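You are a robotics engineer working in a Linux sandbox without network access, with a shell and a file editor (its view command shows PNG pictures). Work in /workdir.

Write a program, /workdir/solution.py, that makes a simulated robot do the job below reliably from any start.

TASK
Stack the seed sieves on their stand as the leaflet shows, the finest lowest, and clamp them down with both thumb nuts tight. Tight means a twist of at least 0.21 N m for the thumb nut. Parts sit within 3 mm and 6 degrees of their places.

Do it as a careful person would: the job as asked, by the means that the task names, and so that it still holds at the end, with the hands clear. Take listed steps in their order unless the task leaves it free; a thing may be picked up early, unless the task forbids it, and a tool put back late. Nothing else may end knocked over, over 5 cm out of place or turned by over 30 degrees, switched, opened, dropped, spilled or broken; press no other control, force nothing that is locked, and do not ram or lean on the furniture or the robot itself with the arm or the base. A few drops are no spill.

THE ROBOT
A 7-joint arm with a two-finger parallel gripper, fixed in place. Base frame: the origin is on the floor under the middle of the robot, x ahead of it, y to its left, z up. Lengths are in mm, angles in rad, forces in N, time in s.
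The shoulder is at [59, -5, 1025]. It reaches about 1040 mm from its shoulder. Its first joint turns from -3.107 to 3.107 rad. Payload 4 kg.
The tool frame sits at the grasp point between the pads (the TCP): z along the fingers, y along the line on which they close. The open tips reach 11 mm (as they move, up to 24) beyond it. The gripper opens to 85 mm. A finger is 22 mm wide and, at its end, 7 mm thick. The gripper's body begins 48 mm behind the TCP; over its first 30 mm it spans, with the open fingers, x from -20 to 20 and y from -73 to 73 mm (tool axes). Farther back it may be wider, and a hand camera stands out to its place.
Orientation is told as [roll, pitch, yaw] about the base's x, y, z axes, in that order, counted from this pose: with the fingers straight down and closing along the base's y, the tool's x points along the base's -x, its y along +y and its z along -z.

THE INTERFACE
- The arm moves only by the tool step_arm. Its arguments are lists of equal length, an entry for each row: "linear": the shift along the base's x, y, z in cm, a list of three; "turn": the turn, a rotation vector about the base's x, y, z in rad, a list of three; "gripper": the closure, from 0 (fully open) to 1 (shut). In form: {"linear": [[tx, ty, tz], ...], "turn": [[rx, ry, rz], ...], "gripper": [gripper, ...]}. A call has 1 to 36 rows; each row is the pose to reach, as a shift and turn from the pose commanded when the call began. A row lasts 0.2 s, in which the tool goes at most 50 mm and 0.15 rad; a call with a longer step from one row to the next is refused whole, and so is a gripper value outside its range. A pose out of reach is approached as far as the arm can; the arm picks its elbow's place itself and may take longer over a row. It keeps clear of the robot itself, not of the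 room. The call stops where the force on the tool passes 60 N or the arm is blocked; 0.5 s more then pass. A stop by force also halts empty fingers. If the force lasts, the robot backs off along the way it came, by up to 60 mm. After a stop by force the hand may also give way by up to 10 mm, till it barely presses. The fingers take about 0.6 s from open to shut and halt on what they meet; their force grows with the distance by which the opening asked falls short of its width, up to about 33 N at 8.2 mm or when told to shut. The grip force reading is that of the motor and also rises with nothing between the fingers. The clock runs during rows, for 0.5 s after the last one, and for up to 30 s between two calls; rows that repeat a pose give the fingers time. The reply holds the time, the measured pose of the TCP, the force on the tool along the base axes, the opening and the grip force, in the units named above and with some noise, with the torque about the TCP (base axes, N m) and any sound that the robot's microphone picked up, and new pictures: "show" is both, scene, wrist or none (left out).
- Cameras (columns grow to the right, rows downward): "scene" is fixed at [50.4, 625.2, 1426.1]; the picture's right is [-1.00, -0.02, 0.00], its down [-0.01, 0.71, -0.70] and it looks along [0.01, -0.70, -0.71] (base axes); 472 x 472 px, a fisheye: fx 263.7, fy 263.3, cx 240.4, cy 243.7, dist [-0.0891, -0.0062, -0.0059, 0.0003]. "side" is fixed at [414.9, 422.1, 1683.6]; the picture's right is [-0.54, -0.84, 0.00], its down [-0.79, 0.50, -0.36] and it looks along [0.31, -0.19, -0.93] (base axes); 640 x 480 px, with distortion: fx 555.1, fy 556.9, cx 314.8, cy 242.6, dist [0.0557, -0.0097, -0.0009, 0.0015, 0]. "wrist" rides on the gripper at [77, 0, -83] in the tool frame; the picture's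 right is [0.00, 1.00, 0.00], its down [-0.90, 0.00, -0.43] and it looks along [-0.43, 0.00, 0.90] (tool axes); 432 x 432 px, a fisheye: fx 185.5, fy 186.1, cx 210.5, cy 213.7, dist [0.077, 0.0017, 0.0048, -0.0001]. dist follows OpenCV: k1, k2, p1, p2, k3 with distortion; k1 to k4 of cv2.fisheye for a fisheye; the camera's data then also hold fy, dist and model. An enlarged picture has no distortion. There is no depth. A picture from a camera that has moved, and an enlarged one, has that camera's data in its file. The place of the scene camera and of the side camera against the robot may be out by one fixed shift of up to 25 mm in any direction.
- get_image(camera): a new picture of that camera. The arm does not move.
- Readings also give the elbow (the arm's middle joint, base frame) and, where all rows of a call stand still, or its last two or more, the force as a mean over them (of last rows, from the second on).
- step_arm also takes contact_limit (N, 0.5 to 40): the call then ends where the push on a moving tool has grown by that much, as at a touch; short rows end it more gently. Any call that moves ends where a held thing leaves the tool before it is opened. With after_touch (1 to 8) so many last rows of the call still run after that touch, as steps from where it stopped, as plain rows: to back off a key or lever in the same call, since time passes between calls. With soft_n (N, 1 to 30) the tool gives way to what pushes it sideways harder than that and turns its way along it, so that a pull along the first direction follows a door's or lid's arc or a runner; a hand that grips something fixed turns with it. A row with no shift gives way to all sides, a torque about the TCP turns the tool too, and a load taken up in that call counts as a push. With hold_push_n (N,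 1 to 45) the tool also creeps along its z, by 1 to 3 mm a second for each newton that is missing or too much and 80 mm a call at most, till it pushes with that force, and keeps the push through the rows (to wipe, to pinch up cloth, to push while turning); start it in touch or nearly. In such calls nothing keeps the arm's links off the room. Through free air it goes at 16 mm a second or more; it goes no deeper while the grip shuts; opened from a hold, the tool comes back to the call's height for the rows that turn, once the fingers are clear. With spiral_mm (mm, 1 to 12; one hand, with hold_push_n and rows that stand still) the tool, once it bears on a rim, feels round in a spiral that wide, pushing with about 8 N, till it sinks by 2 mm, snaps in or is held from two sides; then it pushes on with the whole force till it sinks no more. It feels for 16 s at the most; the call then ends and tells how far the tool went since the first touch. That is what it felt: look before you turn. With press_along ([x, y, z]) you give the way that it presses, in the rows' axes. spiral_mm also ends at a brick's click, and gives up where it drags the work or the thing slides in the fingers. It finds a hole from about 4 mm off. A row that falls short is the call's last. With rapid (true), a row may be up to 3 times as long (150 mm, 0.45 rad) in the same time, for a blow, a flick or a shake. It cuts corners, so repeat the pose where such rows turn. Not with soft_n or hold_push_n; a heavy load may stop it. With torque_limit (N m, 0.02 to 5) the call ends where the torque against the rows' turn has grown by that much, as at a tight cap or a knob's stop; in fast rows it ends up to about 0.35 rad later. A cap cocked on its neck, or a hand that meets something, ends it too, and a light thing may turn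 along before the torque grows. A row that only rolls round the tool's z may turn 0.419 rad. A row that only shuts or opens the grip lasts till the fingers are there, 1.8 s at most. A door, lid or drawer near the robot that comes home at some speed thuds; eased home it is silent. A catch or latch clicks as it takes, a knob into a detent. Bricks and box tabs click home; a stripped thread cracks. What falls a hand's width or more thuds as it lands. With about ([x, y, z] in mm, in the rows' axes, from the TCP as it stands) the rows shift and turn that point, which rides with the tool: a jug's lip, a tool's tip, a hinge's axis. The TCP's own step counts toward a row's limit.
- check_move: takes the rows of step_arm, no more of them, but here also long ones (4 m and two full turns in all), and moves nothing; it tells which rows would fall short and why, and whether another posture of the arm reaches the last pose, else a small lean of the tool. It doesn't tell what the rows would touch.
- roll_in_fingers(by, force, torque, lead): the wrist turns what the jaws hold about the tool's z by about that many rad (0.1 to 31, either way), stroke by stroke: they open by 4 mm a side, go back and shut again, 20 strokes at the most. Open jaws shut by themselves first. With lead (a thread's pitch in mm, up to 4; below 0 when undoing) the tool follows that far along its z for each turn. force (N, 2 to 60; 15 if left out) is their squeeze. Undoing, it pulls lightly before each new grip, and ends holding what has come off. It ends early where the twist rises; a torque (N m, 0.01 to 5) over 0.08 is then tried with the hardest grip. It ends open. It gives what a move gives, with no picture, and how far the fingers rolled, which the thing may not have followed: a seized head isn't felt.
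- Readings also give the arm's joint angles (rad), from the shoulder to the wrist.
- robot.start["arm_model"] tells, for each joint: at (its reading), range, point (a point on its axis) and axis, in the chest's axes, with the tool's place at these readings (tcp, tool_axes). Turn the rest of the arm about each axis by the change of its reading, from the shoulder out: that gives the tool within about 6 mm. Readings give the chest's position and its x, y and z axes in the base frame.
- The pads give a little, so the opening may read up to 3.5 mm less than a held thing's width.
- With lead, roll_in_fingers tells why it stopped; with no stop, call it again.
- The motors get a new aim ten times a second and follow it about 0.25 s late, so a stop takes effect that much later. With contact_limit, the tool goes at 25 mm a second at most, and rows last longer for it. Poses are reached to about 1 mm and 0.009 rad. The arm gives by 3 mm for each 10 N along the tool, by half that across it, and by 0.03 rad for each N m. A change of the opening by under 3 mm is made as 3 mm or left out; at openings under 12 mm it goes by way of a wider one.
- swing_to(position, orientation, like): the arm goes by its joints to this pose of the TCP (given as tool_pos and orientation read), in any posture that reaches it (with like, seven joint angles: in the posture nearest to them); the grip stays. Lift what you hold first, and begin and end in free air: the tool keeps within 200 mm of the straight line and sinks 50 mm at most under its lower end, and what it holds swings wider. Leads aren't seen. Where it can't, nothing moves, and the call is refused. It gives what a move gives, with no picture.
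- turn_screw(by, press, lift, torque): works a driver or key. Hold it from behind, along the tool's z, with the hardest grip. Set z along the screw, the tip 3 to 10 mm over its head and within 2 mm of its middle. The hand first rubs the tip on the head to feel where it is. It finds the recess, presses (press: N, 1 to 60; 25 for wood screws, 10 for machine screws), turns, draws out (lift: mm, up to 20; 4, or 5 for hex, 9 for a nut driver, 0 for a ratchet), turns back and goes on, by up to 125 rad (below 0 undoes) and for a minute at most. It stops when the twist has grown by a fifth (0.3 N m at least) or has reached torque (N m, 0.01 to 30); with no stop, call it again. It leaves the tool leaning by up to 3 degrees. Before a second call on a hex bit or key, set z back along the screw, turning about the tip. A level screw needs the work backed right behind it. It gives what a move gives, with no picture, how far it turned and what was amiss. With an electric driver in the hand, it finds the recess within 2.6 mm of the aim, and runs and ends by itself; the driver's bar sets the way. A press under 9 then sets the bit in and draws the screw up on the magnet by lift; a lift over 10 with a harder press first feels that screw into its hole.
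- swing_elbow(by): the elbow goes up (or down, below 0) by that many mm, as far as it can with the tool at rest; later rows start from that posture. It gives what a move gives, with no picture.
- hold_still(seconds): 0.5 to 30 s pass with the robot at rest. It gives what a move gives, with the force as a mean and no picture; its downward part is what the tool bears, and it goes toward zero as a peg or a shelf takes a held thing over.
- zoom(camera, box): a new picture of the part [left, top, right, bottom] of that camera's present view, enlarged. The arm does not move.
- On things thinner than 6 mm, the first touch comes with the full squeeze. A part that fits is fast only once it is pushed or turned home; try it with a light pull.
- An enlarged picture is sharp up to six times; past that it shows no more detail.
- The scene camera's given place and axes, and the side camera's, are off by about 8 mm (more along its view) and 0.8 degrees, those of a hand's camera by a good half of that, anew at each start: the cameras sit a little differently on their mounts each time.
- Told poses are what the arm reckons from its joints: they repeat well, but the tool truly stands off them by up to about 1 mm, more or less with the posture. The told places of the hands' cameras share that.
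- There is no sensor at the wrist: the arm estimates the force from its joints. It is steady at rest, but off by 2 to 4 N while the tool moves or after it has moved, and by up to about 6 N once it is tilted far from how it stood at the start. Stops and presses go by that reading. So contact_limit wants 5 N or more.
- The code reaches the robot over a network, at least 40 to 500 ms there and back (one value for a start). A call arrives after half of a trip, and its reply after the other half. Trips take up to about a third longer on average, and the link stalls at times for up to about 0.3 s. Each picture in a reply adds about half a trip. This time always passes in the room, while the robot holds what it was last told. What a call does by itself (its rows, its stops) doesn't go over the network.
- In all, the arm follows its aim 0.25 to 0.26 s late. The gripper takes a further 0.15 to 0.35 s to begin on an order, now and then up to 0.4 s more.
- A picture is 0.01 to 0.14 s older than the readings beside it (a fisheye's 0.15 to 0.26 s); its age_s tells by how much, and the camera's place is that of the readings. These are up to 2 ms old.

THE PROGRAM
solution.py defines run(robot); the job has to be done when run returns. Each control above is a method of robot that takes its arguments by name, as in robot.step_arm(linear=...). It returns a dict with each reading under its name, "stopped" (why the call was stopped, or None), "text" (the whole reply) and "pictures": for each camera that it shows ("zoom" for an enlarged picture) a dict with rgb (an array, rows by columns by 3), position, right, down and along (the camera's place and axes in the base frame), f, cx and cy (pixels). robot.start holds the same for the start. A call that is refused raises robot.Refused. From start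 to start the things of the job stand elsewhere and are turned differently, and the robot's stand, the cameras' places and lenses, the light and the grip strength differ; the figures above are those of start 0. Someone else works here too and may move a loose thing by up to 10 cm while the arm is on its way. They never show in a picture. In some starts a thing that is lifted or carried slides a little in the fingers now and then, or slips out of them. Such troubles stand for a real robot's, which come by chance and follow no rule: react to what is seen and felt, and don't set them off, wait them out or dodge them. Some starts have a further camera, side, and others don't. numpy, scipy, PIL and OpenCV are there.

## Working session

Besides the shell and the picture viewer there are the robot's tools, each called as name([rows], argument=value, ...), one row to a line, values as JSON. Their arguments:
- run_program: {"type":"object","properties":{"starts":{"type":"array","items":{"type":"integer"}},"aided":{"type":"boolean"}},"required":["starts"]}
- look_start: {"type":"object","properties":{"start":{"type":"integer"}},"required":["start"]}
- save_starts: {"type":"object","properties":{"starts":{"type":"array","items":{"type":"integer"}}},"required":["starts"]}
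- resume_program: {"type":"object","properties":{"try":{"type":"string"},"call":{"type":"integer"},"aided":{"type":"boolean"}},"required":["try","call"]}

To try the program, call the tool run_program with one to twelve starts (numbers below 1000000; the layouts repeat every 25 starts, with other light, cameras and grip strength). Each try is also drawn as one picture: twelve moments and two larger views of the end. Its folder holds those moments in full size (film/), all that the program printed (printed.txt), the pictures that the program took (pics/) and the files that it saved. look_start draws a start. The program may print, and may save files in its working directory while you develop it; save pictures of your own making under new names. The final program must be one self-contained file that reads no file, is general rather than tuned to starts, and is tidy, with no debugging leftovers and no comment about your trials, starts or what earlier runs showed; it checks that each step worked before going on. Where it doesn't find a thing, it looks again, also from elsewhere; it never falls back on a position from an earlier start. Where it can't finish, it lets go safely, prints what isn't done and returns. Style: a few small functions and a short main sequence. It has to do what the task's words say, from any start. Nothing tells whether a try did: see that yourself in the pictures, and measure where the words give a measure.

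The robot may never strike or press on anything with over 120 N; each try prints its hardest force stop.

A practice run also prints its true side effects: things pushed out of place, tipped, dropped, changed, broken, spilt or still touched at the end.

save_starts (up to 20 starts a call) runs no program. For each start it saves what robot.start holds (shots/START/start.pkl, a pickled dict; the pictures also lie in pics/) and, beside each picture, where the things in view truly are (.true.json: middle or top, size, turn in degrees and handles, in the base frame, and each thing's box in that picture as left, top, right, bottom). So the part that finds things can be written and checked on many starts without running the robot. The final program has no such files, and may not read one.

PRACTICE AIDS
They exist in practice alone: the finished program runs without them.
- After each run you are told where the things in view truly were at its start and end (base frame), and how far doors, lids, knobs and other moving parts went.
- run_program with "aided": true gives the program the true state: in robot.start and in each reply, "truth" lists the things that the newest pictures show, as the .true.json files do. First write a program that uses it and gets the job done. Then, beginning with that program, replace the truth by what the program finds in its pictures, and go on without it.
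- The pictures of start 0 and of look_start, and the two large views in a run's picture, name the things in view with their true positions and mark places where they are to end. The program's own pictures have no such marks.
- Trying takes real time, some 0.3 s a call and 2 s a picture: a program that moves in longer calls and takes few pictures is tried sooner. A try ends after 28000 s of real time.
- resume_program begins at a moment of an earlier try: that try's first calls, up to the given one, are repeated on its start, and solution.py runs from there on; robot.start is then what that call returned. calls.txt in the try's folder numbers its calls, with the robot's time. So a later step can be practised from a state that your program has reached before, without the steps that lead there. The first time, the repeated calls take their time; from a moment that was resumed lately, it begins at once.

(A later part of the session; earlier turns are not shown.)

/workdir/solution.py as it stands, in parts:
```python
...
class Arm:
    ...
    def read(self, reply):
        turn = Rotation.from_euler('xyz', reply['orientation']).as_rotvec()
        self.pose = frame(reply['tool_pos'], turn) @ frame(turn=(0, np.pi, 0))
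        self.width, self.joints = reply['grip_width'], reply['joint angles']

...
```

run_program(starts=[1026,1028,1029,1031,1034,1035,1038,1039,1040,1042,1043,1047])

```text
start 1026: the program ran to its end; ended at 1382 s after 563 calls; force stops 0; side effects: none; picture: runs/043_start1026/film.png
truly, at the start (base frame, mm): sieve stand middle [679.0, 140.0, 842.0], turned -90.0 degrees; catch pan middle [604.0, 275.0, 764.0], turned -90.0 degrees; blue sieve middle [749.0, -50.0, 764.0], turned 170.0 degrees; green sieve middle [600.0, 376.0, 764.0], turned 27.0 degrees; yellow sieve middle [612.0, 13.0, 764.0], turned -179.0 degrees; red sieve middle [751.0, 348.0, 764.0], turned -154.0 degrees; sieve lid middle [638.0, -75.0, 761.0], turned 135.0 degrees; clamp bar middle [789.0, 140.0, 765.0], turned -90.0 degrees; thumb nut middle [570.0, 139.0, 757.0], turned 93.0 degrees; thumb nut middle [772.0, 36.0, 757.0], turned -172.0 degrees
truly, at the end (base frame, mm): sieve stand middle [679.0, 140.0, 842.0], turned -90.0 degrees; catch pan middle [679.0, 141.0, 780.0], turned -81.0 degrees; blue sieve middle [679.0, 141.0, 804.0], turned -94.0 degrees; green sieve middle [679.0, 141.0, 828.0], turned 36.0 degrees; yellow sieve middle [680.0, 141.0, 852.0], turned -124.0 degrees; red sieve middle [680.0, 141.0, 876.0], turned -129.0 degrees; sieve lid middle [679.0, 141.0, 897.0], turned 160.0 degrees; clamp bar middle [679.0, 141.0, 916.0], turned -90.0 degrees; thumb nut middle [679.0, 84.0, 930.0], turned 139.0 degrees; thumb nut middle [679.0, 196.0, 930.0], turned -128.0 degrees; sieve board middle [689.0, 140.0, 750.0], turned -90.0 degrees
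blue sieve: it is not where it was
red sieve: stopped in row 4: the held thing left the tool; the commanded pose is now the measured one
lid: stopped in row 5: the held thing left the tool; the commanded pose is now the measured one
The sieves are stacked and both thumb nuts are tight.

start 1028: the program ran to its end; ended at 1362 s after 536 calls; force stops 0; side effects: none; picture: runs/043_start1028/film.png
truly, at the start (base frame, mm): sieve stand middle [629.0, 140.0, 842.0], turned -90.0 degrees; catch pan middle [554.0, 275.0, 764.0], turned -90.0 degrees; blue sieve middle [638.0, -105.0, 764.0], turned -66.0 degrees; green sieve middle [586.0, 420.0, 762.0], turned 11.0 degrees; yellow sieve middle [532.0, 195.0, 764.0], turned 178.0 degrees; red sieve middle [715.0, 310.0, 764.0], turned -178.0 degrees; sieve lid middle [640.0, -6.0, 761.0], turned 126.0 degrees; clamp bar middle [763.0, 45.0, 760.0], turned -104.0 degrees; thumb nut middle [494.0, 404.0, 757.0], turned -112.0 degrees; thumb nut middle [561.0, -100.0, 757.0], turned 100.0 degrees; sieve board middle [639.0, 140.0, 750.0], turned -90.0 degrees
truly, at the end (base frame, mm): sieve stand middle [629.0, 140.0, 842.0], turned -90.0 degrees; catch pan middle [630.0, 140.0, 780.0], turned -82.0 degrees; blue sieve middle [630.0, 139.0, 804.0], turned -13.0 degrees; green sieve middle [629.0, 140.0, 828.0], turned -32.0 degrees; yellow sieve middle [629.0, 140.0, 852.0], turned -154.0 degrees; red sieve middle [629.0, 140.0, 876.0], turned -150.0 degrees; sieve lid middle [629.0, 140.0, 897.0], turned 164.0 degrees; clamp bar middle [630.0, 141.0, 916.0], turned -90.0 degrees; thumb nut middle [629.0, 196.0, 930.0], turned -139.0 degrees; thumb nut middle [629.0, 84.0, 930.0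], turned 81.0 degrees; sieve board middle [639.0, 140.0, 750.0], turned -90.0 degrees
catch pan: stopped in row 7: the held thing left the tool; the commanded pose is now the measured one
second thumb nut: it is not where it was
The sieves are stacked and both thumb nuts are tight.

start 1029: the program ran to its end; ended at 1195 s after 425 calls; force stops 0; side effects: none; picture: runs/043_start1029/film.png
truly, at the start (base frame, mm): sieve stand middle [629.0, 140.0, 842.0], turned -90.0 degrees; catch pan middle [611.0, 285.0, 764.0], turned -177.0 degrees; blue sieve middle [723.0, -59.0, 764.0], turned 34.0 degrees; green sieve middle [491.0, 98.0, 764.0], turned -178.0 degrees; yellow sieve middle [571.0, -3.0, 764.0], turned -157.0 degrees; red sieve middle [719.0, 309.0, 764.0], turned -114.0 degrees; sieve lid middle [531.0, 240.0, 761.0], turned 11.0 degrees; clamp bar middle [761.0, 151.0, 763.0], turned -62.0 degrees; thumb nut middle [486.0, 370.0, 757.0], turned -49.0 degrees; thumb nut middle [573.0, -73.0, 757.0], turned -157.0 degrees; sieve board middle [639.0, 140.0, 750.0], turned -90.0 degrees
truly, at the end (base frame, mm): sieve stand middle [629.0, 140.0, 842.0], turned -90.0 degrees; catch pan middle [629.0, 140.0, 780.0], turned -175.0 degrees; blue sieve middle [629.0, 140.0, 804.0], turned 87.0 degrees; green sieve middle [629.0, 140.0, 828.0], turned -141.0 degrees; yellow sieve middle [630.0, 140.0, 852.0], turned -109.0 degrees; red sieve middle [629.0, 140.0, 876.0], turned -100.0 degrees; sieve lid middle [629.0, 140.0, 897.0], turned 22.0 degrees; clamp bar middle [628.0, 140.0, 916.0], turned 90.0 degrees; thumb nut middle [629.0, 196.0, 930.0], turned -120.0 degrees; thumb nut middle [629.0, 84.0, 930.0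], turned -146.0 degrees; sieve board middle [639.0, 140.0, 750.0], turned -90.0 degrees
The sieves are stacked and both thumb nuts are tight.

start 1031: the program ran to its end; ended at 1392 s after 475 calls; force stops 0; side effects: none; picture: runs/043_start1031/film.png
truly, at the start (base frame, mm): sieve stand middle [679.0, 40.0, 842.0], turned -90.0 degrees; catch pan middle [574.0, 136.0, 764.0], turned 121.0 degrees; blue sieve middle [681.0, -179.0, 764.0], turned 90.0 degrees; green sieve middle [707.0, 303.0, 764.0], turned 85.0 degrees; yellow sieve middle [581.0, -94.0, 764.0], turned 57.0 degrees; red sieve middle [687.0, 187.0, 764.0], turned -84.0 degrees; sieve lid middle [692.0, -101.0, 761.0], turned 85.0 degrees; clamp bar middle [825.0, 74.0, 761.0], turned -92.0 degrees; thumb nut middle [839.0, 180.0, 757.0], turned 115.0 degrees; thumb nut middle [575.0, -17.0, 757.0], turned -172.0 degrees
truly, at the end (base frame, mm): sieve stand middle [679.0, 41.0, 842.0], turned -90.0 degrees; catch pan middle [679.0, 42.0, 780.0], turned 144.0 degrees; blue sieve middle [679.0, 42.0, 804.0], turned 72.0 degrees; green sieve middle [679.0, 43.0, 828.0], turned 114.0 degrees; yellow sieve middle [679.0, 42.0, 852.0], turned 118.0 degrees; red sieve middle [679.0, 42.0, 876.0], turned 15.0 degrees; sieve lid middle [679.0, 41.0, 897.0], turned 113.0 degrees; clamp bar middle [679.0, 41.0, 916.0], turned -90.0 degrees; thumb nut middle [679.0, -15.0, 930.0], turned 68.0 degrees; thumb nut middle [679.0, 97.0, 930.0], turned -156.0 degrees; sieve board middle [689.0, 40.0, 750.0], turned -90.0 degrees
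The sieves are stacked and both thumb nuts are tight.

start 1034: the program ran to its end; ended at 1209 s after 470 calls; force stops 0; side effects: none; picture: runs/043_start1034/film.png
truly, at the start (base frame, mm): sieve stand middle [573.0, 109.0, 842.0], turned 165.0 degrees; catch pan middle [500.0, 225.0, 764.0], turned -91.0 degrees; blue sieve middle [547.0, -162.0, 764.0], turned 131.0 degrees; green sieve middle [459.0, 308.0, 764.0], turned -38.0 degrees; yellow sieve middle [504.0, -74.0, 764.0], turned -176.0 degrees; red sieve middle [644.0, 262.0, 764.0], turned -165.0 degrees; sieve lid middle [601.0, -46.0, 761.0], turned -91.0 degrees; clamp bar middle [683.0, 88.0, 765.0], turned -91.0 degrees; thumb nut middle [432.0, 177.0, 757.0], turned -143.0 degrees; thumb nut middle [663.0, -76.0, 757.0], turned 165.0 degrees; sieve board middle [583.0, 89.0, 750.0], turned -91.0 degrees
truly, at the end (base frame, mm): sieve stand middle [573.0, 109.0, 842.0], turned 165.0 degrees; catch pan middle [573.0, 109.0, 780.0], turned -88.0 degrees; blue sieve middle [573.0, 109.0, 804.0], turned 179.0 degrees; green sieve middle [573.0, 109.0, 828.0], turned -39.0 degrees; yellow sieve middle [573.0, 109.0, 852.0], turned -151.0 degrees; red sieve middle [573.0, 109.0, 876.0], turned 175.0 degrees; sieve lid middle [573.0, 110.0, 897.0], turned -79.0 degrees; clamp bar middle [573.0, 108.0, 916.0], turned -15.0 degrees; thumb nut middle [627.0, 94.0, 930.0], turned -164.0 degrees; thumb nut middle [519.0, 124.0, 930.0], turned 176.0 degrees; sieve board middle [583.0, 89.0, 750.0], turned -91.0 degrees
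green sieve: it is not where it was
The sieves are stacked and both thumb nuts are tight.

start 1035: the program ran to its end; ended at 1362 s after 500 calls; force stops 0; side effects: none; picture: runs/043_start1035/film.png
truly, at the start (base frame, mm): sieve stand middle [679.0, 140.0, 842.0], turned -90.0 degrees; catch pan middle [653.0, 309.0, 764.0], turned 121.0 degrees; blue sieve middle [746.0, -114.0, 764.0], turned 144.0 degrees; green sieve middle [542.0, 130.0, 764.0], turned 29.0 degrees; yellow sieve middle [603.0, -75.0, 764.0], turned 69.0 degrees; red sieve middle [753.0, 263.0, 764.0], turned -10.0 degrees; sieve lid middle [739.0, 15.0, 761.0], turned -159.0 degrees; clamp bar middle [824.0, 84.0, 761.0], turned -90.0 degrees; thumb nut middle [579.0, 419.0, 754.0], turned 144.0 degrees; thumb nut middle [759.0, 141.0, 757.0], turned -9.0 degrees; sieve board middle [689.0, 140.0, 750.0], turned -90.0 degrees
truly, at the end (base frame, mm): sieve stand middle [679.0, 140.0, 842.0], turned -90.0 degrees; catch pan middle [680.0, 141.0, 780.0], turned 127.0 degrees; blue sieve middle [680.0, 141.0, 804.0], turned -165.0 degrees; green sieve middle [680.0, 141.0, 828.0], turned 62.0 degrees; yellow sieve middle [679.0, 141.0, 852.0], turned -179.0 degrees; red sieve middle [680.0, 140.0, 876.0], turned 22.0 degrees; sieve lid middle [680.0, 139.0, 897.0], turned -148.0 degrees; clamp bar middle [680.0, 141.0, 916.0], turned -90.0 degrees; thumb nut middle [679.0, 196.0, 930.0], turned 72.0 degrees; thumb nut middle [679.0, 84.0, 930.0], turned -44.0 degrees; sieve board middle [689.0, 140.0, 750.0], turned -90.0 degrees
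catch pan: it is not where it was
The sieves are stacked and both thumb nuts are tight.

start 1038: the program ran to its end; ended at 1102 s after 435 calls; force stops 0; side effects: none; picture: runs/043_start1038/film.png
truly, at the start (base frame, mm): sieve stand middle [539.0, 247.0, 842.0], turned -45.0 degrees; catch pan middle [406.0, 310.0, 764.0], turned 137.0 degrees; blue sieve middle [740.0, 119.0, 764.0], turned 38.0 degrees; green sieve middle [266.0, 327.0, 764.0], turned -135.0 degrees; yellow sieve middle [573.0, 75.0, 764.0], turned 59.0 degrees; red sieve middle [425.0, 428.0, 764.0], turned 145.0 degrees; sieve lid middle [611.0, 148.0, 761.0], turned -43.0 degrees; clamp bar middle [653.0, 338.0, 762.0], turned 149.0 degrees; thumb nut middle [504.0, 461.0, 757.0], turned -151.0 degrees; thumb nut middle [661.0, 87.0, 757.0], turned -18.0 degrees
truly, at the end (base frame, mm): sieve stand middle [539.0, 247.0, 842.0], turned -45.0 degrees; catch pan middle [540.0, 246.0, 780.0], turned 98.0 degrees; blue sieve middle [539.0, 247.0, 804.0], turned 27.0 degrees; green sieve middle [539.0, 247.0, 828.0], turned 164.0 degrees; yellow sieve middle [540.0, 247.0, 852.0], turned 53.0 degrees; red sieve middle [540.0, 247.0, 876.0], turned 91.0 degrees; sieve lid middle [539.0, 247.0, 897.0], turned -19.0 degrees; clamp bar middle [539.0, 247.0, 916.0], turned 135.0 degrees; thumb nut middle [499.0, 286.0, 930.0], turned 147.0 degrees; thumb nut middle [578.0, 207.0, 930.0], turned -8.0 degrees; sieve board middle [546.0, 254.0, 750.0], turned -45.0 degrees
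The sieves are stacked and both thumb nuts are tight.

start 1039: the program ran to its end; ended at 1363 s after 490 calls; force stops 0; side effects: none; picture: runs/043_start1039/film.png
truly, at the start (base frame, mm): sieve stand middle [679.0, 140.0, 842.0], turned -90.0 degrees; catch pan middle [646.0, 283.0, 764.0], turned 2.0 degrees; blue sieve middle [598.0, -38.0, 764.0], turned 33.0 degrees; green sieve middle [521.0, 408.0, 762.0], turned -119.0 degrees; yellow sieve middle [577.0, 98.0, 764.0], turned -10.0 degrees; red sieve middle [759.0, 317.0, 764.0], turned 158.0 degrees; sieve lid middle [709.0, 5.0, 761.0], turned -90.0 degrees; clamp bar middle [820.0, 69.0, 762.0], turned -81.0 degrees; thumb nut middle [567.0, 178.0, 757.0], turned 48.0 degrees; thumb nut middle [688.0, -90.0, 757.0], turned 133.0 degrees; sieve board middle [689.0, 140.0, 750.0], turned -90.0 degrees
truly, at the end (base frame, mm): sieve stand middle [679.0, 140.0, 842.0], turned -90.0 degrees; catch pan middle [679.0, 141.0, 780.0], turned 17.0 degrees; blue sieve middle [679.0, 141.0, 804.0], turned 156.0 degrees; green sieve middle [679.0, 141.0, 828.0], turned -74.0 degrees; yellow sieve middle [679.0, 141.0, 852.0], turned 18.0 degrees; red sieve middle [678.0, 140.0, 876.0], turned -160.0 degrees; sieve lid middle [678.0, 141.0, 897.0], turned -68.0 degrees; clamp bar middle [679.0, 141.0, 916.0], turned 90.0 degrees; thumb nut middle [679.0, 84.0, 930.0], turned -56.0 degrees; thumb nut middle [679.0, 196.0, 930.0], turned 88.0 degrees; sieve board middle [689.0, 140.0, 750.0], turned -90.0 degrees
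catch pan: stopped in row 4: the held thing left the tool; the commanded pose is now the measured one
The sieves are stacked and both thumb nuts are tight.

start 1040: the program ran to its end; ended at 1358 s after 540 calls; force stops 0; side effects: none; picture: runs/043_start1040/film.png
truly, at the start (base frame, mm): sieve stand middle [226.0, -523.0, 842.0], turned -135.0 degrees; catch pan middle [218.0, -381.0, 764.0], turned -173.0 degrees; blue sieve middle [94.0, -588.0, 764.0], turned 42.0 degrees; green sieve middle [87.0, -462.0, 764.0], turned -38.0 degrees; yellow sieve middle [40.0, -686.0, 764.0], turned 112.0 degrees; red sieve middle [416.0, -418.0, 764.0], turned 22.0 degrees; sieve lid middle [151.0, -639.0, 761.0], turned -135.0 degrees; clamp bar middle [287.0, -665.0, 760.0], turned -146.0 degrees; thumb nut middle [453.0, -538.0, 755.0], turned -84.0 degrees; thumb nut middle [13.0, -597.0, 757.0], turned 131.0 degrees
truly, at the end (base frame, mm): sieve stand middle [226.0, -523.0, 842.0], turned -135.0 degrees; catch pan middle [225.0, -523.0, 780.0], turned -175.0 degrees; blue sieve middle [226.0, -523.0, 804.0], turned 35.0 degrees; green sieve middle [227.0, -523.0, 828.0], turned -49.0 degrees; yellow sieve middle [228.0, -523.0, 852.0], turned 114.0 degrees; red sieve middle [227.0, -523.0, 876.0], turned -11.0 degrees; sieve lid middle [226.0, -523.0, 897.0], turned -129.0 degrees; clamp bar middle [225.0, -522.0, 916.0], turned -136.0 degrees; thumb nut middle [186.0, -562.0, 930.0], turned -94.0 degrees; thumb nut middle [265.0, -483.0, 930.0], turned 156.0 degrees; sieve board middle [233.0, -530.0, 750.0], turned -135.0 degrees
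The sieves are stacked and both thumb nuts are tight.

start 1042: the program ran to its end; ended at 1305 s after 506 calls; force stops 0; side effects: none; picture: runs/043_start1042/film.png
truly, at the start (base frame, mm): sieve stand middle [634.0, 139.0, 842.0], turned -89.0 degrees; catch pan middle [591.0, 336.0, 764.0], turned -3.0 degrees; blue sieve middle [667.0, -76.0, 764.0], turned 12.0 degrees; green sieve middle [497.0, 94.0, 764.0], turned 43.0 degrees; yellow sieve middle [535.0, -17.0, 764.0], turned 56.0 degrees; red sieve middle [694.0, 332.0, 764.0], turned -180.0 degrees; sieve lid middle [691.0, 10.0, 761.0], turned -80.0 degrees; clamp bar middle [833.0, 93.0, 747.0], turned -89.0 degrees; thumb nut middle [768.0, 266.0, 757.0], turned -133.0 degrees; thumb nut middle [592.0, -103.0, 757.0], turned 11.0 degrees; sieve board middle [644.0, 139.0, 750.0], turned -89.0 degrees
truly, at the end (base frame, mm): sieve stand middle [634.0, 139.0, 842.0], turned -89.0 degrees; catch pan middle [634.0, 140.0, 780.0], turned 10.0 degrees; blue sieve middle [634.0, 139.0, 804.0], turned 69.0 degrees; green sieve middle [634.0, 139.0, 828.0], turned 78.0 degrees; yellow sieve middle [634.0, 139.0, 852.0], turned 102.0 degrees; red sieve middle [634.0, 139.0, 876.0], turned -164.0 degrees; sieve lid middle [634.0, 139.0, 897.0], turned -38.0 degrees; clamp bar middle [634.0, 140.0, 916.0], turned -89.0 degrees; thumb nut middle [635.0, 83.0, 930.0], turned 180.0 degrees; thumb nut middle [633.0, 195.0, 930.0], turned 32.0 degrees; sieve board middle [644.0, 139.0, 750.0], turned -89.0 degrees
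first thumb nut: it is not where it was
The sieves are stacked and both thumb nuts are tight.

start 1043: the program ran to its end; ended at 1184 s after 464 calls; force stops 0; side effects: none; picture: runs/043_start1043/film.png
truly, at the start (base frame, mm): sieve stand middle [629.0, 190.0, 842.0], turned -90.0 degrees; catch pan middle [528.0, 357.0, 764.0], turned 7.0 degrees; blue sieve middle [680.0, -51.0, 764.0], turned 84.0 degrees; green sieve middle [514.0, 245.0, 764.0], turned -180.0 degrees; yellow sieve middle [531.0, 12.0, 764.0], turned 165.0 degrees; red sieve middle [645.0, 326.0, 764.0], turned -131.0 degrees; sieve lid middle [722.0, 46.0, 761.0], turned 135.0 degrees; clamp bar middle [755.0, 212.0, 765.0], turned 110.0 degrees; thumb nut middle [550.0, 434.0, 757.0], turned -99.0 degrees; thumb nut middle [534.0, -64.0, 757.0], turned 93.0 degrees
truly, at the end (base frame, mm): sieve stand middle [629.0, 190.0, 842.0], turned -90.0 degrees; catch pan middle [630.0, 190.0, 780.0], turned 8.0 degrees; blue sieve middle [631.0, 190.0, 804.0], turned 143.0 degrees; green sieve middle [630.0, 190.0, 828.0], turned -154.0 degrees; yellow sieve middle [631.0, 190.0, 852.0], turned -148.0 degrees; red sieve middle [630.0, 190.0, 876.0], turned -118.0 degrees; sieve lid middle [630.0, 189.0, 897.0], turned 172.0 degrees; clamp bar middle [629.0, 190.0, 916.0], turned -89.0 degrees; thumb nut middle [629.0, 246.0, 930.0], turned -123.0 degrees; thumb nut middle [630.0, 134.0, 930.0], turned 105.0 degrees; sieve board middle [639.0, 190.0, 750.0], turned -90.0 degrees
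green sieve: stopped in row 7: the held thing left the tool; the commanded pose is now the measured one
The sieves are stacked and both thumb nuts are tight.

start 1047: the program ran to its end; ended at 1310 s after 481 calls; force stops 0; side effects: none; picture: runs/043_start1047/film.png
truly, at the start (base frame, mm): sieve stand middle [729.0, -53.0, 842.0], turned 168.0 degrees; catch pan middle [600.0, 172.0, 764.0], turned -90.0 degrees; blue sieve middle [745.0, -188.0, 764.0], turned -90.0 degrees; green sieve middle [538.0, 315.0, 762.0], turned 106.0 degrees; yellow sieve middle [577.0, -107.0, 764.0], turned 159.0 degrees; red sieve middle [586.0, 10.0, 764.0], turned -149.0 degrees; sieve lid middle [655.0, -208.0, 761.0], turned 179.0 degrees; clamp bar middle [861.0, 131.0, 747.0], turned -83.0 degrees; thumb nut middle [549.0, 234.0, 757.0], turned -41.0 degrees; thumb nut middle [579.0, 90.0, 757.0], turned -137.0 degrees; clear tube middle [776.0, -375.0, 806.0], turned -90.0 degrees; walnut peg middle [798.0, -435.0, 790.0], turned -90.0 degrees
truly, at the end (base frame, mm): sieve stand middle [698.0, -49.0, 842.0], turned 167.0 degrees; catch pan middle [698.0, -48.0, 780.0], turned -81.0 degrees; blue sieve middle [699.0, -48.0, 804.0], turned -50.0 degrees; green sieve middle [699.0, -48.0, 828.0], turned 44.0 degrees; yellow sieve middle [699.0, -48.0, 852.0], turned 178.0 degrees; red sieve middle [699.0, -48.0, 876.0], turned -162.0 degrees; sieve lid middle [699.0, -49.0, 897.0], turned -171.0 degrees; clamp bar middle [698.0, -49.0, 916.0], turned -13.0 degrees; thumb nut middle [644.0, -36.0, 930.0], turned -73.0 degrees; thumb nut middle [753.0, -62.0, 930.0], turned 178.0 degrees; sieve board middle [685.0, 37.0, 750.0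], turned -90.0 degrees
The sieves are stacked and both thumb nuts are tight.
```

```bash
cd /workdir && md5sum solution.py && wc -l solution.py && python3 -c "import ast;ast.parse(open('solution.py').read());print('ok')" && grep -nE "open\(|pickle|imwrite|truth|np\.load|np\.save" solution.py | head
```

```text
842c16e8b4393cab002695f65b6466e5  solution.py
1301 solution.py
ok
```

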